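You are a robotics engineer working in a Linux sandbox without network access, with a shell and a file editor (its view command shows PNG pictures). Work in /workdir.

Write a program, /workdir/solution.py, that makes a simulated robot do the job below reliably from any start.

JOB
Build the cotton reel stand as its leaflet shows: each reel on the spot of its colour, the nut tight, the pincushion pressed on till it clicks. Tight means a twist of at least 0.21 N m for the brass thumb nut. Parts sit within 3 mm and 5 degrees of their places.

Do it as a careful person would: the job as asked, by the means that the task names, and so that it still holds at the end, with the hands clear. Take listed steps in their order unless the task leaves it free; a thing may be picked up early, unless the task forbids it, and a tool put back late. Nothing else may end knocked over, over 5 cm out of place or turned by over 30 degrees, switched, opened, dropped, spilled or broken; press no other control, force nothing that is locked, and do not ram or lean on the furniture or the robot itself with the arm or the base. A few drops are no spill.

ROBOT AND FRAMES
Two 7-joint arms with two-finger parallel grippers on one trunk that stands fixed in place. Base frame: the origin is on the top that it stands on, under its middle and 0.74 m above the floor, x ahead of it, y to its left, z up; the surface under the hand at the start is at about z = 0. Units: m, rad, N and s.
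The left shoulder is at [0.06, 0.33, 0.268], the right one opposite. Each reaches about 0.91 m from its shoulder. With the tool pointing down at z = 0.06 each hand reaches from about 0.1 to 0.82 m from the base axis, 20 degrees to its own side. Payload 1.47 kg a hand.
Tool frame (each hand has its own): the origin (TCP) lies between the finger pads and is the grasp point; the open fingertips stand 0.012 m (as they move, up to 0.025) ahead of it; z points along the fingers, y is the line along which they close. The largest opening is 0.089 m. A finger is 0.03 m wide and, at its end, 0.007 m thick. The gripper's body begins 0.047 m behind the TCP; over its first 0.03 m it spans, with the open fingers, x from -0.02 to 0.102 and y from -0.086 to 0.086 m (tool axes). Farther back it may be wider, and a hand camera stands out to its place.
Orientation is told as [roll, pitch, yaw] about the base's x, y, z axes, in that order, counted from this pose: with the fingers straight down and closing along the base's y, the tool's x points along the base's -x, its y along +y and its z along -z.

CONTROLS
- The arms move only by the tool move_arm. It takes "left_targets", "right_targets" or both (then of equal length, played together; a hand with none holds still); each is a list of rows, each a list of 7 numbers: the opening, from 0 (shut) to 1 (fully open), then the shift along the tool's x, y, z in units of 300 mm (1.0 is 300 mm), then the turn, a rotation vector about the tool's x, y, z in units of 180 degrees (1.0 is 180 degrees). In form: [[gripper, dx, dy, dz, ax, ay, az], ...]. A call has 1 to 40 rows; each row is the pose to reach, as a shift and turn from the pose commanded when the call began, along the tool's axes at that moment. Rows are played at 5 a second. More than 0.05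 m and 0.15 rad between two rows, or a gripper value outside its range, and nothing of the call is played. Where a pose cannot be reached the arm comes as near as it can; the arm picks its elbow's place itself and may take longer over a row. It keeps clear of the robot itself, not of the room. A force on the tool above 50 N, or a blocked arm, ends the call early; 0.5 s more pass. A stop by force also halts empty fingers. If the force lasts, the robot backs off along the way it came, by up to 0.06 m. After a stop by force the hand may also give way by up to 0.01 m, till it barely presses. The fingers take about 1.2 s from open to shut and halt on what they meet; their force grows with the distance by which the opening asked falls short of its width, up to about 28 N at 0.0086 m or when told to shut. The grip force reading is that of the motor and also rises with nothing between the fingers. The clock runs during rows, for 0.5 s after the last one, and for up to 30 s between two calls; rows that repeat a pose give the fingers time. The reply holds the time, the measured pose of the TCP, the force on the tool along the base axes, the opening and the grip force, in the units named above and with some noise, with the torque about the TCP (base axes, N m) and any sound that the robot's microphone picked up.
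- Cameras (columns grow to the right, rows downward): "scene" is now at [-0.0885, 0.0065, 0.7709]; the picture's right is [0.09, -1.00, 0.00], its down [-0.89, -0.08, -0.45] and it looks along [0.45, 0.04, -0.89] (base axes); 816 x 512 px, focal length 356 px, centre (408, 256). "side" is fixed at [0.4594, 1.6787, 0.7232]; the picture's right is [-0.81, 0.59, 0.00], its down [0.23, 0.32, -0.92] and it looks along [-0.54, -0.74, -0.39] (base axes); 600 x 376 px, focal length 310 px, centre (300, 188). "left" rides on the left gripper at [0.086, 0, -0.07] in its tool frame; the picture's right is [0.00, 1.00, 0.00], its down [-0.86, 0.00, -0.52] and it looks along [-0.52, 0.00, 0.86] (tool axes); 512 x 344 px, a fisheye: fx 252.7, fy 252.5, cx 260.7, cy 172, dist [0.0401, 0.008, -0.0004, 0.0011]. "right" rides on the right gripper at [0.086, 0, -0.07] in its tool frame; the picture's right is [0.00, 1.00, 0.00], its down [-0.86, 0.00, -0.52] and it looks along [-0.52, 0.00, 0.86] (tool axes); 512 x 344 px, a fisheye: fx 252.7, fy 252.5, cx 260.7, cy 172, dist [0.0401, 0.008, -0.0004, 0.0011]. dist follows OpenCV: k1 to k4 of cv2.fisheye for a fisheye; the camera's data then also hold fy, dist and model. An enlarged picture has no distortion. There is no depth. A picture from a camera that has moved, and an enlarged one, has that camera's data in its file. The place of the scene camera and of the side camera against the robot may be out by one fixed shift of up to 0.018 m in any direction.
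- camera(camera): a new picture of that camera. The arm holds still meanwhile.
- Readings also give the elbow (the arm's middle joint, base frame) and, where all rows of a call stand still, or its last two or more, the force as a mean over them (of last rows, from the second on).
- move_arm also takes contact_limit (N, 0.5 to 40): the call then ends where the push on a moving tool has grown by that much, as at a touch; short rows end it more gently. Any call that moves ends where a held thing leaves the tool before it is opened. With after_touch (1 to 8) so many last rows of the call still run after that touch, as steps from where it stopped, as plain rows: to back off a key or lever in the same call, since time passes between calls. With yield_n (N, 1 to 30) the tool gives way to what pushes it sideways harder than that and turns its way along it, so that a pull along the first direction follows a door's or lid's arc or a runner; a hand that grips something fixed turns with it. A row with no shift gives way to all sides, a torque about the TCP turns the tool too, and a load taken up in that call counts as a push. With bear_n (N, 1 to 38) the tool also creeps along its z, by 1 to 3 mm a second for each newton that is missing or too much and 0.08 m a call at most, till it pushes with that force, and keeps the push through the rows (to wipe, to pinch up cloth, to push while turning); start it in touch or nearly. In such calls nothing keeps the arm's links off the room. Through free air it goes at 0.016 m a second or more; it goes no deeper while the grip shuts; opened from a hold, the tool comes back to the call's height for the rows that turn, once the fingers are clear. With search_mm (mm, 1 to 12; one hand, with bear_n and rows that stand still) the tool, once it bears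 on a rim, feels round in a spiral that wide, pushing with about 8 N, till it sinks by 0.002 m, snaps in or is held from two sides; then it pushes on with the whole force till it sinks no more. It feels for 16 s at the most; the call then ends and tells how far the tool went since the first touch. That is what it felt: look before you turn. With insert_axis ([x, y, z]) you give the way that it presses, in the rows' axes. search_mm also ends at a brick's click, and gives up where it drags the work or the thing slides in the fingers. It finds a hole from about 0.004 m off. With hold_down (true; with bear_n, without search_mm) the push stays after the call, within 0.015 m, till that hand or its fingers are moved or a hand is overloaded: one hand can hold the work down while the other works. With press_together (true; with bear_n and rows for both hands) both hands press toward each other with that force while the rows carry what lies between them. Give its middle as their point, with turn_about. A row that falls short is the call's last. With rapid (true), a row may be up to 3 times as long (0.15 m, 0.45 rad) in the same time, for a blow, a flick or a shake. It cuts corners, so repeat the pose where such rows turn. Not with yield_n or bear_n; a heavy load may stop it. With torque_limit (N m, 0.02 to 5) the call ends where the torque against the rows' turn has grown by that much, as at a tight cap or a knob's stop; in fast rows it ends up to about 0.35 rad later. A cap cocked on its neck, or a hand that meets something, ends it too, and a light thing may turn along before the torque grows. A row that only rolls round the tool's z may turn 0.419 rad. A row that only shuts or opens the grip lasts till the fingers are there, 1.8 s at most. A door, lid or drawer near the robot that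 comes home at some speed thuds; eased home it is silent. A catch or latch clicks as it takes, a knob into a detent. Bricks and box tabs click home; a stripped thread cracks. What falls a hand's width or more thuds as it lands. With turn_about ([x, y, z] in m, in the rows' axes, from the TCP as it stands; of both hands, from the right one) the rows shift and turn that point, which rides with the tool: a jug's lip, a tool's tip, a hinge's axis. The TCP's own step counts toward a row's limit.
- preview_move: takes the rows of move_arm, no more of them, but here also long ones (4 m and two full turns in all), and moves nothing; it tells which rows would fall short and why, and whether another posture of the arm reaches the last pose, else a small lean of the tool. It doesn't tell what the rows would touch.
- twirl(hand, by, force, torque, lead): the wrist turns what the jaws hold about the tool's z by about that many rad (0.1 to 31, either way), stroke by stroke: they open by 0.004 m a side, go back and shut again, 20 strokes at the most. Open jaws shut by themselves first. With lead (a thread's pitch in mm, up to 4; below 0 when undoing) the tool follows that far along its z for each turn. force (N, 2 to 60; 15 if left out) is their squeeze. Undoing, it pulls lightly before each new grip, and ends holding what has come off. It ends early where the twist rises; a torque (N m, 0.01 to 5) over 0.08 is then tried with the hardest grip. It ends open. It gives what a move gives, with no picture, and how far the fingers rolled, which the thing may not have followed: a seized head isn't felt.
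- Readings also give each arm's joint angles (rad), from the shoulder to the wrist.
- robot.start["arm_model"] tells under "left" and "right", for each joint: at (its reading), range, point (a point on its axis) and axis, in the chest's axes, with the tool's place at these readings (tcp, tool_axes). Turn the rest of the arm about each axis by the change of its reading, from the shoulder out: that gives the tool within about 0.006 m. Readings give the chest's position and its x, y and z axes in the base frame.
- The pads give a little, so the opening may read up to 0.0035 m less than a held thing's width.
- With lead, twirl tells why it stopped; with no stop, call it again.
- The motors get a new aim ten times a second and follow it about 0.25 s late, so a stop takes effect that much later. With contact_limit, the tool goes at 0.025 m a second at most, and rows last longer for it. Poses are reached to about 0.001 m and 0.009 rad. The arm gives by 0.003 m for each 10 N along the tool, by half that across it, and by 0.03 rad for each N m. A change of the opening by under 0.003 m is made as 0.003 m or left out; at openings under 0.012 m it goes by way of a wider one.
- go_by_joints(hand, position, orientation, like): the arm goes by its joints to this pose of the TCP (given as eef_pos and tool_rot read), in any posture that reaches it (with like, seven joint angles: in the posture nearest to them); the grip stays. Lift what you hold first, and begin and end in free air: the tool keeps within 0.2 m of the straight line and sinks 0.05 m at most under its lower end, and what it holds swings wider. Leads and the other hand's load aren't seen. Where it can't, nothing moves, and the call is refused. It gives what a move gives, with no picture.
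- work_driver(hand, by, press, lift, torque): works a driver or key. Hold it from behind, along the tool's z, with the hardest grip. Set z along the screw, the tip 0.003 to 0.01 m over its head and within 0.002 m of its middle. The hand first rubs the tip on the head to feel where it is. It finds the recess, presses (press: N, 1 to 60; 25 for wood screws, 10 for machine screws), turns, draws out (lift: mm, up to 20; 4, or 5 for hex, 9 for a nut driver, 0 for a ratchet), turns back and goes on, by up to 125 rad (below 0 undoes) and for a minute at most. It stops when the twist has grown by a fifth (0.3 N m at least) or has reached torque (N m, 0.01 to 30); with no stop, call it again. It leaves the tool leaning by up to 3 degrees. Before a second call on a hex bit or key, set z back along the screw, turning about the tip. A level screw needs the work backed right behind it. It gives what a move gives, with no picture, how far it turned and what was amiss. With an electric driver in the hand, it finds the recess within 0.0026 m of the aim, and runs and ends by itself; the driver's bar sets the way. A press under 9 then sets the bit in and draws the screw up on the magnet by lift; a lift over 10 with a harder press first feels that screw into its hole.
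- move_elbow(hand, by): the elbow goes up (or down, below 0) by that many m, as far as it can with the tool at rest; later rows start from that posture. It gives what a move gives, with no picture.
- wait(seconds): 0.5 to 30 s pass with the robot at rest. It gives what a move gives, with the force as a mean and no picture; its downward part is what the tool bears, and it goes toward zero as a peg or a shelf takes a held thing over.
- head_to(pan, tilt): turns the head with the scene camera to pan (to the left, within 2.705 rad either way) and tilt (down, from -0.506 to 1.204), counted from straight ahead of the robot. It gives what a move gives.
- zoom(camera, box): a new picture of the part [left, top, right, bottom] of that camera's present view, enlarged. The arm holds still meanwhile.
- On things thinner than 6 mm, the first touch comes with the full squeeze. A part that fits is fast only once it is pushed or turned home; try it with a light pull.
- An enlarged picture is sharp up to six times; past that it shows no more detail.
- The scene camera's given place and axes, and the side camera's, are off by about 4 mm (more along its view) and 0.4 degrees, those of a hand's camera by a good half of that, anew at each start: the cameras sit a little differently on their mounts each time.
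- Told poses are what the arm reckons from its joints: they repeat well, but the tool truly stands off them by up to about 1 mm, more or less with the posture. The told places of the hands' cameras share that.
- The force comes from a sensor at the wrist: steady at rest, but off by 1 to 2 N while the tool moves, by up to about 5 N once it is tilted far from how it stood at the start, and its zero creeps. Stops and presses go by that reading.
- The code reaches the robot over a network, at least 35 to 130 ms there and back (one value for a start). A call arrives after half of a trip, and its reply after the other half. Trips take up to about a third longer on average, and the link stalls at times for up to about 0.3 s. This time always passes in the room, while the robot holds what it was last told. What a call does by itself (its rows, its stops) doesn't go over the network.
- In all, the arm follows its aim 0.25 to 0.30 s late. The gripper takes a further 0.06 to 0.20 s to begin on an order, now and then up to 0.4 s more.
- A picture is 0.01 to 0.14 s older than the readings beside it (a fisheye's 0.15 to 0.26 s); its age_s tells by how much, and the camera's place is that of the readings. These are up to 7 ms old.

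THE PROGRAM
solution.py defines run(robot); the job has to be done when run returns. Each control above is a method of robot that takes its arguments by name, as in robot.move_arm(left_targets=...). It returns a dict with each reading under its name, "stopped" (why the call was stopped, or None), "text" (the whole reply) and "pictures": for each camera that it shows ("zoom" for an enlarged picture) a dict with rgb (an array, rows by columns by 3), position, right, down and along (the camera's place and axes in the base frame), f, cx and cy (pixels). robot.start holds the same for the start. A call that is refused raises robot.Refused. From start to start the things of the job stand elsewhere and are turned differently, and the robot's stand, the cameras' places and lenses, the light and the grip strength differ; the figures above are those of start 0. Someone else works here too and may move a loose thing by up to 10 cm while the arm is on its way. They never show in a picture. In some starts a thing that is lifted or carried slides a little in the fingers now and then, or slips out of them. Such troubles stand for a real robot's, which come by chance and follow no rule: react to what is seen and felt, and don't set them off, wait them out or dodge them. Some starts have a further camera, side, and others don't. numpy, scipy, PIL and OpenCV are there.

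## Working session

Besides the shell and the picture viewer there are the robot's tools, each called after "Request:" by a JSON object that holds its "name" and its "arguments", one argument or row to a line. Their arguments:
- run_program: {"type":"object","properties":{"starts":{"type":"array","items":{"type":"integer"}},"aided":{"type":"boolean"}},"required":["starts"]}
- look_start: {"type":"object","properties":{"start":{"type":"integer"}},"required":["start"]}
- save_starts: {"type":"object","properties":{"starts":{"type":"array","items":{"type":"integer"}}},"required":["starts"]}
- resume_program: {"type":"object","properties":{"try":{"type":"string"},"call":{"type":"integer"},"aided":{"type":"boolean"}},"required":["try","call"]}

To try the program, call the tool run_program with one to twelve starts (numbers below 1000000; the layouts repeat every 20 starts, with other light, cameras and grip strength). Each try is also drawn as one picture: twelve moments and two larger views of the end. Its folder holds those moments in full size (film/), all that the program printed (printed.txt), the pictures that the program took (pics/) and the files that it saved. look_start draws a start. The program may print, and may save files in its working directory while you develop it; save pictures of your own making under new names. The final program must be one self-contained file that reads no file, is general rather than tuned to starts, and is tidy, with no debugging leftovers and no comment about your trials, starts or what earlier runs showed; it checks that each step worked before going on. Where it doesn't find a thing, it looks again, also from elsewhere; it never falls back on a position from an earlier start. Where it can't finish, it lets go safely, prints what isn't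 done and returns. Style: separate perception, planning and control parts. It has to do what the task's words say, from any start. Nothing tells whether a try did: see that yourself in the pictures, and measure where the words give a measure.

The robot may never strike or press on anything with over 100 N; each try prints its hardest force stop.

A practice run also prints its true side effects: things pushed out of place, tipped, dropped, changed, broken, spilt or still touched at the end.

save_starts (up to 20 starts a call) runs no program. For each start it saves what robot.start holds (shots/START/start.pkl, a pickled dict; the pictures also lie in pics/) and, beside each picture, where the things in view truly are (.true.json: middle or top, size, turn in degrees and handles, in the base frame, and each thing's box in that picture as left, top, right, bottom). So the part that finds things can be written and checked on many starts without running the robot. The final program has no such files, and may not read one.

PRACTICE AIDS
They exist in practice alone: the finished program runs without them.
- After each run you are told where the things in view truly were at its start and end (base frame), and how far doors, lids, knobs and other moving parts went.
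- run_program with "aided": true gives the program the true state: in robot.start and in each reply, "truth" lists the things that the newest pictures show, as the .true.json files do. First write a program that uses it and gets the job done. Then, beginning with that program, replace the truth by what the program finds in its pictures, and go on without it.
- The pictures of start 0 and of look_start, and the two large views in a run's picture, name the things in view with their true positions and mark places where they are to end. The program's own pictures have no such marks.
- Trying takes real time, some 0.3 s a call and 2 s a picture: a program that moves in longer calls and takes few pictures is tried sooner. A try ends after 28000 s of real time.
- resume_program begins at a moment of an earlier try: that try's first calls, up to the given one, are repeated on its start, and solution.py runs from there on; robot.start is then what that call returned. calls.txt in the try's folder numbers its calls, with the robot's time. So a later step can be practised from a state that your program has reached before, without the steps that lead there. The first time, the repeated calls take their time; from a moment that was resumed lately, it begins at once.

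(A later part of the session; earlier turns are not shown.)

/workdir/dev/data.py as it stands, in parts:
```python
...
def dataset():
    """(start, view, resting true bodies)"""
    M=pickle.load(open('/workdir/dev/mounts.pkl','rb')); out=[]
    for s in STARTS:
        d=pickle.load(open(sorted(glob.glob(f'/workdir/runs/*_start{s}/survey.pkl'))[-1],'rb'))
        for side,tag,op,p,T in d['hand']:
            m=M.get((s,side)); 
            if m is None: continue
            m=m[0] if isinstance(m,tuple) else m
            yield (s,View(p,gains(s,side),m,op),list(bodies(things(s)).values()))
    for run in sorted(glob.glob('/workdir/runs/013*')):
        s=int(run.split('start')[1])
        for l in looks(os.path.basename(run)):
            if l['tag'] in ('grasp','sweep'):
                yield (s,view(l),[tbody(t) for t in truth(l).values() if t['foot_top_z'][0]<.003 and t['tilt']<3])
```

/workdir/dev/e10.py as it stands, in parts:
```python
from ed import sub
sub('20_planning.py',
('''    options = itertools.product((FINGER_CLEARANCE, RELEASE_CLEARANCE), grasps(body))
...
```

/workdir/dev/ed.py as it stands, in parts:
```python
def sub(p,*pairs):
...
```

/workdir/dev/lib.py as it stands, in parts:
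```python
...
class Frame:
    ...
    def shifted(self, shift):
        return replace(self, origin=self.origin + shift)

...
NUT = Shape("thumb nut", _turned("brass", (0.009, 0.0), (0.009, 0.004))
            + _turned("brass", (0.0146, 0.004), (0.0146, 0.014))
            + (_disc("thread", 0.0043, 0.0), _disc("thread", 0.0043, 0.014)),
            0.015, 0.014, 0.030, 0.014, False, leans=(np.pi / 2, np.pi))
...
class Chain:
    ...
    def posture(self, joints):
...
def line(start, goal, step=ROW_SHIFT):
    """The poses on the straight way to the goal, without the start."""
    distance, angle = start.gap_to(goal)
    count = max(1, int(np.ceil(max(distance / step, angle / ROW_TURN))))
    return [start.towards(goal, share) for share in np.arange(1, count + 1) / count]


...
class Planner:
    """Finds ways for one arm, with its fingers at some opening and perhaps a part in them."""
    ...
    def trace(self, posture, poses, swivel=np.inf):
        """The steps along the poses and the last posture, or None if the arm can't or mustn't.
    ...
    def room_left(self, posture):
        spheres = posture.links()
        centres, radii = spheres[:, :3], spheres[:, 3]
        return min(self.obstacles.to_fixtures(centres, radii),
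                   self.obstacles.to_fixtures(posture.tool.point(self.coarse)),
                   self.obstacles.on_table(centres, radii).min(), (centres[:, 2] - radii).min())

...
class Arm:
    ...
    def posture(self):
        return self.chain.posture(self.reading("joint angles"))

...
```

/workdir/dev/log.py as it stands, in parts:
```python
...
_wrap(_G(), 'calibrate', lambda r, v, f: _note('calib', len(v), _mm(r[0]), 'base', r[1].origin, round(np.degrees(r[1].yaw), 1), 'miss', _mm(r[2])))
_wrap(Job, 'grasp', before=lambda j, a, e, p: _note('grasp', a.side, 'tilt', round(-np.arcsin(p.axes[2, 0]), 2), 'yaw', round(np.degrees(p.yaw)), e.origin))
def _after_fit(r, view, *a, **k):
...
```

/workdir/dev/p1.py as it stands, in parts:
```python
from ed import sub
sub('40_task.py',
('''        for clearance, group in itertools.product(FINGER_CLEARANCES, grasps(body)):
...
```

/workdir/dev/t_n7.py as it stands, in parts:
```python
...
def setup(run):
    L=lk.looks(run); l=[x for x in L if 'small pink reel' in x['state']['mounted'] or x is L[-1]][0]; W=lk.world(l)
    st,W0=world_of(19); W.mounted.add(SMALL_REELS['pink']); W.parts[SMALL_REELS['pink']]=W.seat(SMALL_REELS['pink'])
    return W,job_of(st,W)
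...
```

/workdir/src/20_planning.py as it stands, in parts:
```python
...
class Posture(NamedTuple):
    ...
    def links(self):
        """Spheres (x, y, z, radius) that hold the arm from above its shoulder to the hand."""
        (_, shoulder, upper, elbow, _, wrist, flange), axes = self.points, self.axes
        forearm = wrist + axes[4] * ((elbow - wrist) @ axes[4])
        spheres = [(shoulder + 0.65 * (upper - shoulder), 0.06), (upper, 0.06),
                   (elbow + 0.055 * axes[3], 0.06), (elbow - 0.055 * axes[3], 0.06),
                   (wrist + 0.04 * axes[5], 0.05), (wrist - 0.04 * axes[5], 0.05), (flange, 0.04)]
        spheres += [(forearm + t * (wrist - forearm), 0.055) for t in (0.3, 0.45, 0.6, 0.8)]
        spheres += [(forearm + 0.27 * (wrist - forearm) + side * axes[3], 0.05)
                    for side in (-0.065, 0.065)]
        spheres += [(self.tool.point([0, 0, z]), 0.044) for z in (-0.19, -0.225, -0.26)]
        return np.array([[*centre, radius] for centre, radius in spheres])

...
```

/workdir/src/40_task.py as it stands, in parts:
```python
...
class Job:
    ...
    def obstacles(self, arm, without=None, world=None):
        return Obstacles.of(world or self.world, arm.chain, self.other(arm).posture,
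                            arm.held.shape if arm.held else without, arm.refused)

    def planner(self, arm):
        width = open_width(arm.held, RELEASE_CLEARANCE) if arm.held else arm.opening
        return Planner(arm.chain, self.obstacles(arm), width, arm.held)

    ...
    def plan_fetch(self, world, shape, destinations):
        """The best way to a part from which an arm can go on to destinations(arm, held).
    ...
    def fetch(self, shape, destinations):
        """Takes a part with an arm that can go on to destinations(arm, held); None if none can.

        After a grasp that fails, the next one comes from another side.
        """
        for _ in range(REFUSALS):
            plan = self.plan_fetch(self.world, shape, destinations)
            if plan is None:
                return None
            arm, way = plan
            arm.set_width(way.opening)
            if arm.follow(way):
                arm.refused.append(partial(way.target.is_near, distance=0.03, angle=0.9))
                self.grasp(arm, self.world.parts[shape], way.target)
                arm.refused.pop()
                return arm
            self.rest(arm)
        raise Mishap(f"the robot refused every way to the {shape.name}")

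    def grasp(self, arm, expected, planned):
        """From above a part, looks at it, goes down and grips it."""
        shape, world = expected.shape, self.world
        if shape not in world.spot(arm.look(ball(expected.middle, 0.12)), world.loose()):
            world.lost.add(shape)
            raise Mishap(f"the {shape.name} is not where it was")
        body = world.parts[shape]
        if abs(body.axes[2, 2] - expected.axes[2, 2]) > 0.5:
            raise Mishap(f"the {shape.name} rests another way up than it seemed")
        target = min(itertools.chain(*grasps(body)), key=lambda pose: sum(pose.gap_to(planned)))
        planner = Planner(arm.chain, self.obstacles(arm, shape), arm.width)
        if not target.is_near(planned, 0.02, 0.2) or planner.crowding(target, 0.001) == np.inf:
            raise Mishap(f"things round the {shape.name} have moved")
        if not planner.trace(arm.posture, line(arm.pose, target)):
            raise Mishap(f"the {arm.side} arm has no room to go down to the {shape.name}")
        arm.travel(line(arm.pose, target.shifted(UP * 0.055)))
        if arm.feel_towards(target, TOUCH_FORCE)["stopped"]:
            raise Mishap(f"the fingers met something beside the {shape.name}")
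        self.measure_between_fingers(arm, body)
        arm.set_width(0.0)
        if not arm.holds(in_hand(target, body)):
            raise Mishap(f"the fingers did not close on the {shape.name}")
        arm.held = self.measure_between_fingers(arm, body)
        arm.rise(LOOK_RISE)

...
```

```bash
cd /workdir/dev; export OMP_NUM_THREADS=1 OPENBLAS_NUM_THREADS=1; cat > /tmp/e6.py <<'E'
import sys; sys.path.insert(0,'/workdir/dev')
from ed import sub
sub('40_task.py',
 ('''                self.grasp(arm, self.world.parts[shape], way.target)
''','''                self.grasp(arm, self.world.parts[shape], way)
'''),
 ('''    def grasp(self, arm, expected, planned):
        """From above a part, looks at it, goes down and grips it."""
        shape, world = expected.shape, self.world
''','''    def grasp(self, arm, expected, way):
        """From the end of the way to a part, looks at it, goes down and grips it."""
        shape, world, planned = expected.shape, self.world, way.target
'''),
 ('''        if not planner.trace(arm.posture, line(arm.pose, target)):
''','''        astray = abs(arm.posture.joints - way.posture.joints).max() > 0.2
        if astray and not planner.trace(arm.posture, line(arm.pose, target)):
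'''))
E
python3 /tmp/e6.py; sed -i "s/before=lambda j, a, e, p: _note('grasp', a.side, 'tilt', round(-np.arcsin(p.axes\[2, 0\]), 2), 'yaw', round(np.degrees(p.yaw)), e.origin))/before=lambda j, a, e, w: _note('grasp', a.side, 'tilt', round(-np.arcsin(w.target.axes[2, 0]), 2), 'yaw', round(np.degrees(w.target.yaw)), e.origin, 'dev', abs(a.posture.joints - w.posture.joints).max(), a.posture.joints[1:4]))/" log.py; grep -c "'dev'" log.py; cd ..; ./build.sh dev/log.py; cd dev; cat > t_n11.py <<'E'
from t_n7 import *
W,j=setup('047_start239'); arm=j.arms[1]; q0=arm.posture.joints.copy(); n0=W.parts[NUT]; w0=W.walls
rng=np.random.default_rng(int(sys.argv[1]))
for k in range(10):
    q=q0.copy(); q[6]=-2.79+0.5236*rng.integers(12); arm.posture=arm.chain.posture(q); t0=time.time()
    d=np.array([rng.uniform(-.003,.003),rng.uniform(-.005,.001),0]); W.parts[NUT]=n0.shifted(d); W.walls=(w0[0],w0[1]+rng.choice([0,.004,.008,.012]))
    p=j.plan_fetch(W,NUT,partial(to_seat,W)); print((d[:2]*1000).round(1),round(W.walls[1],3),round(q[6],2),end=' ')
    if not p: print('none',flush=True); continue
    way=p[1]; P=Planner(arm.chain,j.obstacles(arm,NUT),way.opening); e=P.trace(way.posture,line(way.above,way.target))[1]
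    print(round(-np.arcsin(way.target.axes[2,0]),2),round(np.degrees(way.target.yaw)),e.joints[1:4].round(2),round(P.room_left(way.posture),3),round(P.room_left(e),4),round(time.time()-t0),flush=True)
E
(timeout 500 python3 t_n11.py 1 > /tmp/a.txt &); timeout 500 python3 t_n11.py 2; sleep 20; cat /tmp/a.txt; grep -h "walls" ../runs/0[34]*_start{19,79,219,239}/trace.txt 2>/dev/null | cut -c1-110;  grep -h "grasp.*0\.04.* -0\.22" ../runs/0[234]*_start{19,79,219,239}/trace.txt 2>/dev/null
```

```text
1
2550 solution.py
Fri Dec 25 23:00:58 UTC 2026
[-1.2 -0.1] -0.602 2.45 0.58 -120 [-0.35  0.55  3.04] 0.022 0.0119 16
[ 0.6 -0.6] -0.606 -0.17 -0.6 45 [-0.34  0.25  3.07] 0.02 0.0105 4
[-2.7 -3.4] -0.606 2.97 0.58 -105 [-0.32  0.44  3.03] 0.022 0.0131 6
[ 0.4 -4.1] -0.598 -1.74 none
[ 1.  -2.5] -0.602 1.4 0.58 -105 [-0.29  0.2   3.03] 0.016 0.0142 6
[ 2.8 -0.9] -0.598 -1.74 0.58 -90 [-0.27  0.09  3.01] 0.015 0.0149 11
[-1.9 -2.9] -0.602 -0.7 0.58 -90 [-0.27  0.    3.02] 0.015 0.0146 10
[ 2.3 -0.3] -0.598 0.35 0.58 -120 [-0.33  0.4   3.04] 0.021 0.0114 13
[ 2.5 -2.2] -0.602 2.97 0.58 -90 [-0.28  0.15  3.02] 0.016 0.0159 6
[-2.4 -4.4] -0.598 0.35 none
[ 2.7 -4.1] -0.598 -0.17 0.58 -105 [-0.34  0.58  3.03] 0.018 0.0127 5
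[-1.1 -2.5] -0.594 1.92 0.58 -135 [-0.44  0.67  3.08] 0.021 0.012 31
[-0.5 -1.7] -0.594 -1.22 none
[ 1.5 -1.8] -0.606 -2.27 0.58 -90 [-0.28  0.19  3.01] 0.015 0.0151 7
[ 1.7 -3.2] -0.602 1.92 0.58 -90 [-0.28  0.09  3.02] 0.016 0.0164 9
[-2.2 -2.6] -0.602 -2.27 0.58 -90 [-0.27  0.    3.02] 0.014 0.0142 7
[-1.4 -0.5] -0.606 2.45 -0.6 60 [-0.29 -0.11  3.04] 0.011 0.0111 7
[-0.1  0.9] -0.602 -2.79 -0.6 45 [-0.33  0.11  3.07] 0.016 0.0121 8
[ 74  120.9] shift [-9.8, -7.3, -3.9] walls (0.7060000000000002, -0.5980000000000001)
[ 68  123.7] shift [-9.5, -1.2, -4.0] walls (0.7060000000000002, -0.6060000000000001)
[ 68  111.1] shift [-9.4, -1.0, -4.4] walls (0.7060000000000002, -0.6060000000000001)
[ 76  138.2] shift [0.5, -8.9, -11.9] walls (0.7060000000000002, -0.6060000000000001)
[395  586.4] grasp right tilt 0.58 yaw -105 [ 0.0421 -0.2262  0.    ]
[446  684.9] grasp right tilt 0.58 yaw -105 [ 0.0403 -0.2244  0.    ]
```

```bash
cd /workdir/dev; export OMP_NUM_THREADS=1 OPENBLAS_NUM_THREADS=1; cat > /tmp/e7.py <<'E'
import sys; sys.path.insert(0,'/workdir/dev')
from ed import sub
sub('20_planning.py',
 ('''[(shoulder + 0.65 * (upper - shoulder), 0.06), (upper, 0.06),''','''[(shoulder + 0.65 * (upper - shoulder), 0.06), (upper, 0.05),'''))
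E
python3 /tmp/e7.py; cd ..; ./build.sh dev/log.py; cd dev; (timeout 500 python3 t_n11.py 1 > /tmp/a.txt &); timeout 500 python3 t_n11.py 2; sleep 20; cat /tmp/a.txt; cd ..; grep -H "walls" runs/0[234]*_start*/trace.txt | sed 's/.*_start\([0-9]*\)\/.*walls (\(0\.[0-9]\{2,3\}\)[0-9]*, \(-0\.[0-9]\{2,3\}\).*/\1 \3/' | awk '{a[$1%20]=a[$1%20]" "$2} END{for(k=0;k<20;k++) print k, a[k]}' | sed 's/-0\.//g'
```

```text
2550 solution.py
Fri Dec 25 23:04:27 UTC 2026
[-1.2 -0.1] -0.602 2.45 -0.6 60 [-0.29 -0.11  3.04] 0.011 0.0113 7
[ 0.6 -0.6] -0.606 -0.17 -0.6 45 [-0.34  0.25  3.07] 0.02 0.0105 5
[-2.7 -3.4] -0.606 2.97 0.58 -105 [-0.32  0.44  3.03] 0.023 0.0131 6
[ 0.4 -4.1] -0.598 -1.74 0.58 -105 [-0.3   0.    3.04] 0.018 0.0125 6
[ 1.  -2.5] -0.602 1.4 0.58 -105 [-0.29  0.2   3.03] 0.024 0.0142 6
[ 2.8 -0.9] -0.598 -1.74 0.58 -120 [-0.32  0.17  3.05] 0.021 0.0109 7
[-1.9 -2.9] -0.602 -0.7 0.58 -105 [-0.29  0.    3.03] 0.023 0.0136 6
[ 2.3 -0.3] -0.598 0.35 -0.6 45 [-0.33  0.02  3.08] 0.018 0.0104 7
[ 2.5 -2.2] -0.602 2.97 0.58 -105 [-0.31  0.42  3.02] 0.025 0.0146 6
[-2.4 -4.4] -0.598 0.35 0.58 -105 [-0.33  0.5   3.03] 0.022 0.0121 6
[ 2.7 -4.1] -0.598 -0.17 0.58 -105 [-0.34  0.58  3.03] 0.023 0.0127 5
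[-1.1 -2.5] -0.594 1.92 0.58 -90 [-0.27  0.    3.02] 0.015 0.0145 9
[-0.5 -1.7] -0.594 -1.22 0.58 -105 [-0.29  0.    3.03] 0.017 0.0148 10
[ 1.5 -1.8] -0.606 -2.27 0.58 -90 [-0.28  0.33  3.01] 0.015 0.0151 6
[ 1.7 -3.2] -0.602 1.92 0.58 -105 [-0.29  0.    3.03] 0.023 0.0135 6
[-2.2 -2.6] -0.602 -2.27 0.58 -90 [-0.29  0.33  3.01] 0.014 0.0142 6
[-1.4 -0.5] -0.606 2.45 -0.6 150 [-0.32  0.16  3.07] 0.018 0.0108 6
[-0.1  0.9] -0.602 -2.79 -0.6 45 [-0.33  0.11  3.07] 0.022 0.0121 7
[ 1.3 -1.8] -0.594 1.4 0.58 -105 [-0.29  0.    3.03] 0.017 0.0149 9
[-2.   0.8] -0.602 2.97 -0.6 60 [-0.29 -0.07  3.04] 0.013 0.0125 7
0  610 606 594 606 610 610
1  762 770 758 746
2  610 610 606 610 614 614
3  658 662 674 674 662 662
4  778 750 766 778 778 778 786 766
5  538 55 562 546 55
6  546 562 582
7  626 598 610 610 610
8  662 654 666 654
9  562 562 570 570 554
10  926 902 922
11  766 770 766 770 766
12  566 562 562 562 566
13  554 562 566 554
14  814 814 814 818
15  566 554 554
16  662 662 662 658
17  558 558 55 55 558 570 574
18  570 562 566
19  598 606 606 606
```

Request:
{"name": "run_program", "arguments": {
  "starts": [259,240,241,243,244,246]
}}

```text
start 259: the program ran to its end; ended at 1151 s after 625 calls; force stops 0; side effects: pressed on wallx- with the arm or base; picture: runs/048_start259/film.png
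truly, at the start (base frame, m): reel stand base middle [0.355, 0.011, 0.09], turned -85.0 degrees; red cotton reel middle [0.196, -0.042, 0.023], turned -165.0 degrees; orange cotton reel middle [0.258, 0.414, 0.023], turned 74.0 degrees; yellow cotton reel middle [0.379, 0.157, 0.023], turned 65.0 degrees; green cotton reel middle [0.392, 0.236, 0.023], turned 70.0 degrees; blue cotton reel middle [0.309, 0.184, 0.023], turned 41.0 degrees; purple cotton reel middle [0.134, 0.246, 0.023], turned -130.0 degrees; small white cotton reel middle [0.38, -0.419, 0.016], turned 134.0 degrees; small black cotton reel middle [0.322, -0.131, 0.016], turned 6.0 degrees; small pink cotton reel middle [0.149, 0.039, 0.016], turned 126.0 degrees; turned column middle [0.279, 0.287, 0.04], turned -129.0 degrees; upper tier middle [0.364, -0.245, 0.022], turned 118.0 degrees; brass thumb nut middle [0.043, -0.224, 0.007], turned 60.0 degrees; pincushion middle [0.242, -0.379, 0.019], turned 116.0 degrees; reel stand leaflet middle [0.577, 0.01, 0.133], turned -90.0 degrees; red peg middle [0.408, 0.53, 0.065], turned 90.0 degrees
truly, at the end (base frame, m): reel stand base middle [0.355, 0.01, 0.09], turned -85.0 degrees; red cotton reel middle [0.361, -0.054, 0.049], turned -128.0 degrees; orange cotton reel middle [0.414, -0.017, 0.049], turned 148.0 degrees; yellow cotton reel middle [0.407, 0.046, 0.049], turned 10.0 degrees; green cotton reel middle [0.35, 0.074, 0.049], turned 97.0 degrees; blue cotton reel middle [0.298, 0.038, 0.049], turned 103.0 degrees; purple cotton reel middle [0.303, -0.026, 0.049], turned -178.0 degrees; small white cotton reel middle [0.377, -0.021, 0.13], turned 97.0 degrees; small black cotton reel middle [0.372, 0.044, 0.13], turned 138.0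 degrees; small pink cotton reel middle [0.319, 0.007, 0.13], turned -146.0 degrees; turned column middle [0.355, 0.01, 0.066], turned -140.0 degrees; upper tier middle [0.356, 0.009, 0.128], turned -85.0 degrees; brass thumb nut middle [0.355, 0.01, 0.157], turned 45.0 degrees; pincushion middle [0.355, 0.01, 0.188], turned 115.0 degrees; red peg middle [0.351, 0.53, 0.065], turned 90.0 degrees; red peg middle [0.351, 0.59, 0.065], turned 90.0 degrees
Trying again: the right arm was stopped: stopped in row 20 (right hand): the arm was blocked (forearm on something outside); the commanded pose is now the measured one.
While withdrawing: the right arm was stopped: stopped in row 4 (right hand): the arm was blocked (forearm on something outside); the commanded pose is now the measured one.
The stand is built.

start 240: the program ran to its end; ended at 925 s after 473 calls; force stops 0; side effects: none; picture: runs/048_start240/film.png
truly, at the start (base frame, m): reel stand base middle [0.328, 0.01, 0.09], turned -90.0 degrees; red cotton reel middle [0.538, 0.308, 0.023], turned 118.0 degrees; orange cotton reel middle [0.239, 0.161, 0.023], turned 82.0 degrees; yellow cotton reel middle [0.178, 0.149, 0.023], turned -92.0 degrees; green cotton reel middle [0.433, 0.262, 0.023], turned -12.0 degrees; blue cotton reel middle [0.399, 0.34, 0.023], turned 106.0 degrees; purple cotton reel middle [0.205, 0.218, 0.023], turned 113.0 degrees; small white cotton reel middle [0.252, -0.148, 0.016], turned 126.0 degrees; small black cotton reel middle [0.317, 0.144, 0.016], turned -45.0 degrees; small pink cotton reel middle [0.308, -0.111, 0.016], turned 3.0 degrees; turned column middle [0.513, 0.236, 0.04], turned 107.0 degrees; upper tier middle [0.135,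 -0.057, 0.022], turned -126.0 degrees; brass thumb nut middle [0.287, -0.266, 0.007], turned 40.0 degrees; pincushion middle [0.372, -0.303, 0.019], turned 131.0 degrees; reel stand leaflet middle [0.531, -0.035, 0.133], turned -90.0 degrees; red peg middle [0.408, 0.53, 0.065], turned 90.0 degrees
truly, at the end (base frame, m): reel stand base middle [0.328, 0.01, 0.09], turned -90.0 degrees; red cotton reel middle [0.328, -0.053, 0.049], turned -122.0 degrees; orange cotton reel middle [0.384, -0.021, 0.049], turned -82.0 degrees; yellow cotton reel middle [0.384, 0.043, 0.049], turned -44.0 degrees; green cotton reel middle [0.328, 0.075, 0.049], turned 16.0 degrees; blue cotton reel middle [0.274, 0.042, 0.049], turned 162.0 degrees; purple cotton reel middle [0.273, -0.022, 0.049], turned 96.0 degrees; small white cotton reel middle [0.347, -0.024, 0.13], turned 154.0 degrees; small black cotton reel middle [0.348, 0.041, 0.13], turned -53.0 degrees; small pink cotton reel middle [0.291, 0.009, 0.13], turned 112.0 degrees; turned column middle [0.328, 0.011, 0.066], turned 97.0 degrees; upper tier middle [0.328, 0.01, 0.128], turned -91.0 degrees; brass thumb nut middle [0.328, 0.01, 0.157], turned -1.0 degrees; pincushion middle [0.328, 0.01, 0.188], turned 131.0 degrees; red peg middle [0.351, 0.53, 0.065], turned 90.0 degrees; red peg middle [0.351, 0.59, 0.065], turned 90.0 degrees
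The stand is built.

start 241: the program ran to its end; ended at 929 s after 477 calls; force stops 0; side effects: none; picture: runs/048_start241/film.png
truly, at the start (base frame, m): reel stand base middle [0.357, -0.184, 0.09], turned -171.0 degrees; red cotton reel middle [0.364, 0.052, 0.023], turned -79.0 degrees; orange cotton reel middle [0.389, 0.157, 0.023], turned 91.0 degrees; yellow cotton reel middle [0.208, 0.103, 0.023], turned -25.0 degrees; green cotton reel middle [0.271, 0.115, 0.023], turned 62.0 degrees; blue cotton reel middle [0.367, 0.24, 0.023], turned -107.0 degrees; purple cotton reel middle [0.193, -0.155, 0.023], turned -129.0 degrees; small white cotton reel middle [0.182, -0.342, 0.016], turned -147.0 degrees; small black cotton reel middle [0.249, -0.316, 0.016], turned 103.0 degrees; small pink cotton reel middle [0.194, -0.226, 0.016], turned -156.0 degrees; turned column middle [0.446, -0.003, 0.04], turned 149.0 degrees; upper tier middle [0.25, -0.464, 0.022], turned 139.0 degrees; brass thumb nut middle [0.238, -0.031, 0.007], turned -116.0 degrees; pincushion middle [0.437, -0.403, 0.019], turned -136.0 degrees; reel stand leaflet middle [0.6, -0.119, 0.133], turned -92.0 degrees; red peg middle [0.458, 0.38, 0.065], turned 90.0 degrees
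truly, at the end (base frame, m): reel stand base middle [0.357, -0.184, 0.09], turned -171.0 degrees; red cotton reel middle [0.295, -0.194, 0.049], turned -139.0 degrees; orange cotton reel middle [0.334, -0.244, 0.049], turned 158.0 degrees; yellow cotton reel middle [0.398, -0.234, 0.049], turned 93.0 degrees; green cotton reel middle [0.422, -0.175, 0.049], turned 22.0 degrees; blue cotton reel middle [0.382, -0.124, 0.049], turned 112.0 degrees; purple cotton reel middle [0.318, -0.134, 0.049], turned -70.0 degrees; small white cotton reel middle [0.33, -0.207, 0.13], turned -40.0 degrees; small black cotton reel middle [0.392, -0.196, 0.13], turned -153.0 degrees; small pink cotton reel middle [0.352, -0.147, 0.13], turned -127.0 degrees; turned column middle [0.357, -0.184, 0.066], turned 157.0 degrees; upper tier middle [0.358, -0.184, 0.128], turned -170.0 degrees; brass thumb nut middle [0.357, -0.184, 0.157], turned -147.0 degrees; pincushion middle [0.357, -0.184, 0.188], turned -135.0 degrees; red peg middle [0.401, 0.44, 0.065], turned 90.0 degrees
The stand is built.

start 243: the program ran to its end; ended at 1071 s after 519 calls; force stops 0; side effects: none; picture: runs/048_start243/film.png
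truly, at the start (base frame, m): reel stand base middle [0.375, 0.004, 0.09], turned -89.0 degrees; red cotton reel middle [0.349, 0.241, 0.023], turned -77.0 degrees; orange cotton reel middle [0.345, 0.13, 0.023], turned 90.0 degrees; yellow cotton reel middle [0.132, 0.16, 0.023], turned -129.0 degrees; green cotton reel middle [0.469, 0.305, 0.023], turned -38.0 degrees; blue cotton reel middle [0.511, 0.226, 0.023], turned 155.0 degrees; purple cotton reel middle [0.244, 0.244, 0.023], turned 26.0 degrees; small white cotton reel middle [0.27, -0.332, 0.016], turned 33.0 degrees; small black cotton reel middle [0.498, 0.043, 0.016], turned 72.0 degrees; small pink cotton reel middle [0.199, -0.04, 0.016], turned -37.0 degrees; turned column middle [0.122, 0.233, 0.04], turned -131.0 degrees; upper tier middle [0.3, -0.173, 0.022], turned -101.0 degrees; brass thumb nut middle [0.24, -0.433, 0.007], turned -163.0 degrees; pincushion middle [0.438, -0.383, 0.019], turned -54.0 degrees; red peg middle [0.401, 0.48, 0.065], turned 90.0 degrees; red peg middle [0.458, 0.48, 0.065], turned 90.0 degrees
truly, at the end (base frame, m): reel stand base middle [0.375, 0.004, 0.09], turned -89.0 degrees; red cotton reel middle [0.376, -0.061, 0.049], turned 77.0 degrees; orange cotton reel middle [0.431, -0.028, 0.049], turned -172.0 degrees; yellow cotton reel middle [0.431, 0.037, 0.049], turned 65.0 degrees; green cotton reel middle [0.375, 0.068, 0.049], turned -6.0 degrees; blue cotton reel middle [0.32, 0.035, 0.049], turned -129.0 degrees; purple cotton reel middle [0.32, -0.029, 0.049], turned 26.0 degrees; small white cotton reel middle [0.395, -0.028, 0.13], turned 62.0 degrees; small black cotton reel middle [0.394, 0.036, 0.13], turned -14.0 degrees; small pink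 cotton reel middle [0.34, 0.004, 0.13], turned -106.0 degrees; turned column middle [0.375, 0.004, 0.066], turned -145.0 degrees; upper tier middle [0.376, 0.004, 0.128], turned -89.0 degrees; brass thumb nut middle [0.375, 0.004, 0.157], turned -149.0 degrees; pincushion middle [0.375, 0.004, 0.188], turned -53.0 degrees; red peg middle [0.401, 0.48, 0.065], turned 90.0 degrees; red peg middle [0.401, 0.54, 0.065], turned 90.0 degrees
The stand is built.

start 244: the program ran to its end; ended at 941 s after 498 calls; force stops 0; side effects: none; picture: runs/048_start244/film.png
truly, at the start (base frame, m): reel stand base middle [0.418, -0.125, 0.09], turned 1.0 degrees; red cotton reel middle [0.389, 0.181, 0.023], turned -31.0 degrees; orange cotton reel middle [0.186, 0.035, 0.023], turned 110.0 degrees; yellow cotton reel middle [0.479, 0.04, 0.023], turned 45.0 degrees; green cotton reel middle [0.131, 0.197, 0.023], turned -54.0 degrees; blue cotton reel middle [0.328, 0.015, 0.023], turned -23.0 degrees; purple cotton reel middle [0.262, -0.084, 0.023], turned 34.0 degrees; small white cotton reel middle [0.203, -0.451, 0.016], turned -127.0 degrees; small black cotton reel middle [0.291, -0.301, 0.016], turned -56.0 degrees; small pink cotton reel middle [0.356, -0.308, 0.016], turned -124.0 degrees; turned column middle [0.212, 0.168, 0.04], turned -25.0 degrees; upper tier middle [0.145, -0.087, 0.022], turned -124.0 degrees; brass thumb nut middle [0.228, -0.541, 0.007], turned 167.0 degrees; pincushion middle [0.466, -0.285, 0.019], turned 17.0 degrees; reel stand leaflet middle [0.633, -0.038, 0.133], turned -89.0 degrees
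truly, at the end (base frame, m): reel stand base middle [0.418, -0.125, 0.09], turned 1.0 degrees; red cotton reel middle [0.482, -0.123, 0.049], turned 30.0 degrees; orange cotton reel middle [0.449, -0.068, 0.049], turned 113.0 degrees; yellow cotton reel middle [0.385, -0.069, 0.049], turned -79.0 degrees; green cotton reel middle [0.353, -0.124, 0.049], turned 20.0 degrees; blue cotton reel middle [0.387, -0.179, 0.049], turned 8.0 degrees; purple cotton reel middle [0.451, -0.179, 0.049], turned 31.0 degrees; small white cotton reel middle [0.45, -0.106, 0.13], turned 175.0 degrees; small black cotton reel middle [0.385, -0.105, 0.13], turned -117.0 degrees; small pink cotton reel middle [0.417, -0.16, 0.13], turned -5.0 degrees; turned column middle [0.417, -0.125, 0.066], turned -28.0 degrees; upper tier middle [0.418, -0.124, 0.128], turned -2.0 degrees; brass thumb nut middle [0.418, -0.125, 0.157], turned 124.0 degrees; pincushion middle [0.418, -0.125, 0.188], turned 32.0 degrees; red peg middle [0.401, 0.44, 0.065], turned 90.0 degrees
Trying again: the yellow reel is not between the fingers.
Trying again: things round the yellow reel have moved.
The stand is built.

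start 246: the program ran to its end; ended at 975 s after 528 calls; force stops 0; side effects: none; picture: runs/048_start246/film.png
truly, at the start (base frame, m): reel stand base middle [0.193, 0.007, 0.09], turned -35.0 degrees; red cotton reel middle [0.246, 0.361, 0.023], turned 172.0 degrees; orange cotton reel middle [0.361, 0.364, 0.023], turned -83.0 degrees; yellow cotton reel middle [0.413, 0.179, 0.023], turned 22.0 degrees; green cotton reel middle [0.301, 0.213, 0.023], turned -66.0 degrees; blue cotton reel middle [0.393, 0.309, 0.023], turned -80.0 degrees; purple cotton reel middle [0.237, 0.236, 0.023], turned -153.0 degrees; small white cotton reel middle [0.396, -0.348, 0.016], turned -97.0 degrees; small black cotton reel middle [0.348, 0.082, 0.016], turned 111.0 degrees; small pink cotton reel middle [0.434, -0.412, 0.016], turned 64.0 degrees; turned column middle [0.483, 0.093, 0.04], turned -119.0 degrees; upper tier middle [0.444, -0.142, 0.022], turned 11.0 degrees; brass thumb nut middle [0.433, 0.033, 0.007], turned 99.0 degrees; pincushion middle [0.231, -0.255, 0.019], turned 137.0 degrees; reel stand leaflet middle [0.629, 0.186, 0.133], turned -91.0 degrees
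truly, at the end (base frame, m): reel stand base middle [0.193, 0.007, 0.09], turned -35.0 degrees; red cotton reel middle [0.246, -0.029, 0.049], turned 113.0 degrees; orange cotton reel middle [0.251, 0.035, 0.049], turned -111.0 degrees; yellow cotton reel middle [0.198, 0.071, 0.049], turned 53.0 degrees; green cotton reel middle [0.14, 0.044, 0.049], turned -8.0 degrees; blue cotton reel middle [0.135, -0.019, 0.049], turned -70.0 degrees; purple cotton reel middle [0.187, -0.057, 0.049], turned 176.0 degrees; small white cotton reel middle [0.23, 0.005, 0.13], turned -124.0 degrees; small black cotton reel middle [0.176, 0.042, 0.13], turned 18.0 degrees; small pink cotton reel middle [0.173, -0.023, 0.13], turned 88.0 degrees; turned column middle [0.193, 0.007, 0.066], turned -118.0 degrees; upper tier middle [0.193, 0.008, 0.128], turned -34.0 degrees; brass thumb nut middle [0.193, 0.007, 0.157], turned 68.0 degrees; pincushion middle [0.193, 0.007, 0.188], turned 137.0 degrees; red peg middle [0.401, 0.58, 0.065], turned 90.0 degrees
The stand is built.
```

```bash
cd /workdir; cp -r src /tmp/src_048; ls runs | tail -8; ls runs/048_start259; grep -n -i -E "MISHAP|leant|blocked|grasp" runs/048_start259/trace.txt | head -60
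```

```text
047_start239
047_start242
048_start240
048_start241
048_start243
048_start244
048_start246
048_start259
calls.txt
film
film.png
looks.pkl
miss.txt
pics
printed.txt
solution.py
trace.txt
5:[ 81  154.2] grasp left tilt -0.0 yaw -120 [0.2798 0.2875 0.    ] dev 0.0094 [-0.892  0.058  2.894]
13:[113  208.3] grasp right tilt -0.0 yaw -90 [ 0.196  -0.0414 -0.    ] dev 0.0267 [-0.365  0.157  2.714]
21:[149  264.8] grasp left tilt -0.3 yaw -60 [ 0.2583  0.415  -0.    ] dev 0.04 [-0.742  0.04   2.96 ]
29:[179  312.3] grasp left tilt -0.0 yaw 120 [ 0.3788  0.1579 -0.    ] dev 0.0282 [-0.216  0.36   2.574]
37:[203  348.4] grasp left tilt -0.0 yaw 90 [0.3925 0.2372 0.    ] dev 0.022 [-0.267  0.133  2.634]
45:[227  383.4] grasp left tilt -0.0 yaw 120 [ 0.3094  0.1842 -0.    ] dev 0.0162 [-0.494  0.225  2.806]
58:[311  515.8] grasp left tilt 0.58 yaw 105 [ 0.1357  0.2461 -0.    ] dev 0.026 [-0.66   0.096  2.911]
66:[338  558.1] grasp right tilt -0.0 yaw -60 [ 0.3646 -0.2441 -0.    ] dev 0.0199 [-0.4    0.023  2.709]
82:[389  649.8] grasp right tilt -0.0 yaw 150 [ 0.3809 -0.4202  0.    ] dev 0.0243 [-0.3    0.279  2.679]
90:[423  694.3] grasp right tilt -0.0 yaw 105 [ 0.3223 -0.1306  0.    ] dev 0.017 [-0.304  0.017  2.693]
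98:[453  737.5] grasp left tilt -0.0 yaw 90 [0.1501 0.0392 0.    ] dev 0.0286 [-0.401  0.168  2.77 ]
106:[504  800.0] !! MISHAP go_by_joints was refused: it found no way there; nothing moved
108:[541  848.2]   * move_arm {} [0.2968, -0.1983, 0.1314] F [-0.4, 0.3, -0.1] open 0.0465 right joints allow a turn about the tool's z of: [5.236, -2.618] | the right forearm leant on something, up to 86 N | hardest press of base, trunk or arm so far: 86 N | stops so far: 1 | stopped in row 20 (right hand): the arm was blocked (forearm on something outside); the commanded pose is now the measured one
109:[541  848.2] !! MISHAP the right arm was stopped: stopped in row 20 (right hand): the arm was blocked (forearm on something outside); the commanded pose is now the measured one
110:[542  850.6]   * move_arm {} [0.296, -0.1989, 0.1774] F [-0.3, 0.3, 0.1] open 0.0465 right joints allow a turn about the tool's z of: [5.236, -2.793] | the right forearm leant on something, up to 108 N | hardest press of base, trunk or arm so far: 108 N | stops so far: 2 | stopped in row 4 (right hand): the arm was blocked (forearm on something outside); the commanded pose is now the measured one
111:[542  850.6] !! MISHAP the right arm was stopped: stopped in row 4 (right hand): the arm was blocked (forearm on something outside); the commanded pose is now the measured one
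113:[545  860.9] grasp right tilt 0.58 yaw -90 [ 0.0419 -0.224   0.    ] dev 0.0153 [-0.682  0.41   2.915]
131:[587 1093.5] grasp right tilt -0.3 yaw -75 [ 0.2434 -0.3795  0.    ] dev 0.0177 [-0.733 -0.028  2.96 ]
```

```bash
cd /workdir; cat runs/048_start259/printed.txt | head -40; grep -n -i "blocked" runs/048_start259/calls.txt | head; wc -l src/*.py
```

```text
Trying again: the right arm was stopped: stopped in row 20 (right hand): the arm was blocked (forearm on something outside); the commanded pose is now the measured one.
While withdrawing: the right arm was stopped: stopped in row 4 (right hand): the arm was blocked (forearm on something outside); the commanded pose is now the measured one.
The stand is built.
   295 src/00_head.py
   569 src/10_perception.py
   191 src/15_world.py
   579 src/20_planning.py
   248 src/30_control.py
   588 src/40_task.py
  2470 total
```

```bash
cd /workdir; sed -n 96,135p runs/048_start259/trace.txt | cut -c1-330; sed -n 498,548p runs/048_start259/calls.txt | cut -c1-260
```

```text
[438  714.6]     judge 0.98
[444  724.4] == mount small pink reel
[453  737.5] grasp left tilt -0.0 yaw 90 [0.1501 0.0392 0.    ] dev 0.0286 [-0.401  0.168  2.77 ]
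[457  742.0]     measure small pi sup 0.81 n 257 d [0.1, 0.2, 0.0] rot [0.0, 0.0, 0.0]
[459  743.6]     measure small pi sup 0.67 n 231 d [0.3, 0.2, -0.0] rot [0.0, 0.0, 0.0]
[463  749.8]     line_up small pi sup 0.73 n 234 d [-0.5, 0.1, 0.1] rot [0.0, 0.7, 0.0]
[463  749.8]     track upper ti sup 0.74 n 735 d [0.2, 0.4, 0.0] rot [0.0, 0.0, -0.5]
[468  756.1]     confirm small pi sup 0.78 n 278 d [0.3, 0.1, -0.0] rot [0.0, 0.0, 0.0]
[468  756.1]     judge 0.88
[471  762.9] == mount thumb nut
[504  800.0] !! MISHAP go_by_joints was refused: it found no way there; nothing moved
[535  832.6] PREVIEW right hand would fall short: row 36, 37, 38 (row 36: the arm would meet the robot's body; short by 0.014 m and 0.0 rad; another posture of the arm reaches the last pose)
[541  848.2]   * move_arm {} [0.2968, -0.1983, 0.1314] F [-0.4, 0.3, -0.1] open 0.0465 right joints allow a turn about the tool's z of: [5.236, -2.618] | the right forearm leant on something, up to 86 N | hardest press of base, trunk or arm so far: 86 N | stops so far: 1 | stopped in row 20 (right hand): the arm was blocked (for
[541  848.2] !! MISHAP the right arm was stopped: stopped in row 20 (right hand): the arm was blocked (forearm on something outside); the commanded pose is now the measured one
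[542  850.6]   * move_arm {} [0.296, -0.1989, 0.1774] F [-0.3, 0.3, 0.1] open 0.0465 right joints allow a turn about the tool's z of: [5.236, -2.793] | the right forearm leant on something, up to 108 N | hardest press of base, trunk or arm so far: 108 N | stops so far: 2 | stopped in row 4 (right hand): the arm was blocked (fore
[542  850.6] !! MISHAP the right arm was stopped: stopped in row 4 (right hand): the arm was blocked (forearm on something outside); the commanded pose is now the measured one
[542  850.6] == mount thumb nut
[545  860.9] grasp right tilt 0.58 yaw -90 [ 0.0419 -0.224   0.    ] dev 0.0153 [-0.682  0.41   2.915]
[549  865.4]     measure thumb nu sup 0.66 n 110 d [0.9, 0.1, -0.6] rot [0.0, 0.0, 0.0]
[551  867.0]     measure thumb nu sup 0.66 n 97 d [1.8, 0.3, -1.2] rot [0.0, 0.0, 0.0]
[555  874.6]     line_up thumb nu sup 0.87 n 100 d [-0.3, 0.0, 0.5] rot [1.8, -0.0, 0.0]
[555  874.6]     track upper ti sup 0.77 n 1010 d [0.4, 0.3, 0.0] rot [0.0, 0.0, 0.1]
[557  877.4]   * move_arm {'contact_limit': 10.0} [0.3565, 0.0112, 0.2099] F [-1.2, -1.2, 2.5] open 0.0277 right joints allow a turn about the tool's z of: [3.665, -3.142] | hardest press of base, trunk or arm so far: 108 N | stops so far: 2 | stopped in row 2 (right hand): the force on the tool changed by as much as was asked; 
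[558  882.4]   * move_arm {'bear_n': 8, 'search_mm': 3, 'insert_axis': [0.5719464626690839, 0.0015143321273055478, 0.8202895529253866]} [0.3554, 0.0092, 0.1881] F [-1.1, -0.6, 2.2] open 0.0277 right joints allow a turn about the tool's z of: [3.665, -2.793] | the right tool went since the first touch: [-0.001, -0.0022, -0.0218] 
[562  886.2]     confirm thumb nu sup 0.75 n 106 d [-1.0, -0.6, -0.9] rot [0.0, 0.0, 0.0]
[562  886.2]     judge 0.86
[572  903.0]     track upper ti sup 0.82 n 884 d [0.1, -0.0, 0.0] rot [0.0, 0.0, -0.2]
[575  937.7]   * twirl {'hand': 'left', 'by': 9.0, 'torque': 0.32, 'lead': 1.25} [0.3556, 0.0098, 0.1825] F [0.2, 0.4, -0.8] open 0.042 hardest press of base, trunk or arm so far: 108 N | stops so far: 2 | fingers rolled: 9.006 | strokes: 4
[576  977.3]   * twirl {'hand': 'left', 'by': 9.0, 'torque': 0.32, 'lead': 1.25} [0.3557, 0.0103, 0.1808] F [0.2, 0.0, -1.1] open 0.042 hardest press of base, trunk or arm so far: 108 N | stops so far: 2 | fingers rolled: 9.006 | strokes: 4
[577 1018.6]   * twirl {'hand': 'left', 'by': 9.0, 'torque': 0.32, 'lead': 1.25} [0.3553, 0.0093, 0.1788] F [0.2, 0.6, -1.1] open 0.042 hardest press of base, trunk or arm so far: 108 N | stops so far: 2 | fingers rolled: 9.006 | strokes: 4
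[578 1060.5]   * twirl {'hand': 'left', 'by': 9.0, 'torque': 0.32, 'lead': 1.25} [0.3555, 0.0099, 0.177] F [0.3, 0.5, -1.0] open 0.042 hardest press of base, trunk or arm so far: 108 N | stops so far: 2 | fingers rolled: 9.006 | strokes: 5
[579 1076.3]   * twirl {'hand': 'left', 'by': 9.0, 'torque': 0.32, 'lead': 1.25} [0.3553, 0.01, 0.1761] F [-0.1, 0.5, -0.6] open 0.042 hardest press of base, trunk or arm so far: 108 N | stops so far: 2 | fingers rolled: 1.379 | strokes: 3 | stopped: the twist at the wrist rose to the torque asked for
[581 1077.7]     confirm thumb nu sup 0.71 n 105 d [-1.3, -0.2, -0.1] rot [0.0, 0.0, 0.0]
[581 1077.7]     judge 0.77
[584 1084.1] == mount pincushion
[587 1093.5] grasp right tilt -0.3 yaw -75 [ 0.2434 -0.3795  0.    ] dev 0.0177 [-0.733 -0.028  2.96 ]
[591 1097.9]     measure pincushi sup 0.95 n 67 d [-0.0, 0.1, -0.0] rot [0.0, 0.0, 0.0]
[593 1100.1]     measure pincushi sup 0.95 n 51 d [-0.2, 0.5, -0.0] rot [0.0, 0.0, 0.0]
[600 1110.2]     line_up pincushi sup 1.0 n 51 d [0.4, -0.0, -0.3] rot [0.4, 0.1, 0.0]
[600 1110.2]     track upper ti sup 0.84 n 666 d [0.0, 0.1, 0.0] rot [0.0, 0.0, 0.3]
498 794.2 s move_arm
499 795.2 s go_by_joints
500 795.3 s preview_move
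501 796.8 s move_arm
502 797.8 s go_by_joints
503 797.9 s preview_move
504 800.0 s move_arm
505 800.6 s preview_move
506 802.7 s move_arm
507 803.9 s go_by_joints
508 804.1 s preview_move
509 805.6 s move_arm
510 806.5 s go_by_joints
511 806.6 s preview_move
512 808.1 s move_arm
513 809.2 s go_by_joints
514 809.3 s preview_move
515 810.7 s move_arm
516 811.8 s go_by_joints
517 811.9 s preview_move
518 813.3 s move_arm
519 814.4 s go_by_joints
520 814.4 s preview_move
521 815.9 s move_arm
522 816.9 s go_by_joints
523 817.0 s preview_move
524 818.5 s move_arm
525 819.5 s go_by_joints
526 819.6 s preview_move
527 821.1 s move_arm
528 822.1 s go_by_joints
529 822.2 s preview_move
530 823.7 s move_arm
531 824.7 s go_by_joints
532 824.8 s preview_move
533 828.3 s move_arm
534 832.6 s move_arm
535 832.7 s preview_move
536 837.7 s move_arm
537 837.8 s preview_move
538 840.2 s move_arm
539 841.3 s go_by_joints
540 841.4 s preview_move
541 848.2 s move_arm
542 850.6 s move_arm
543 857.4 s move_arm
544 857.4 s preview_move
545 860.9 s move_arm
546 861.0 s zoom
547 862.5 s move_arm
548 865.4 s move_arm
```

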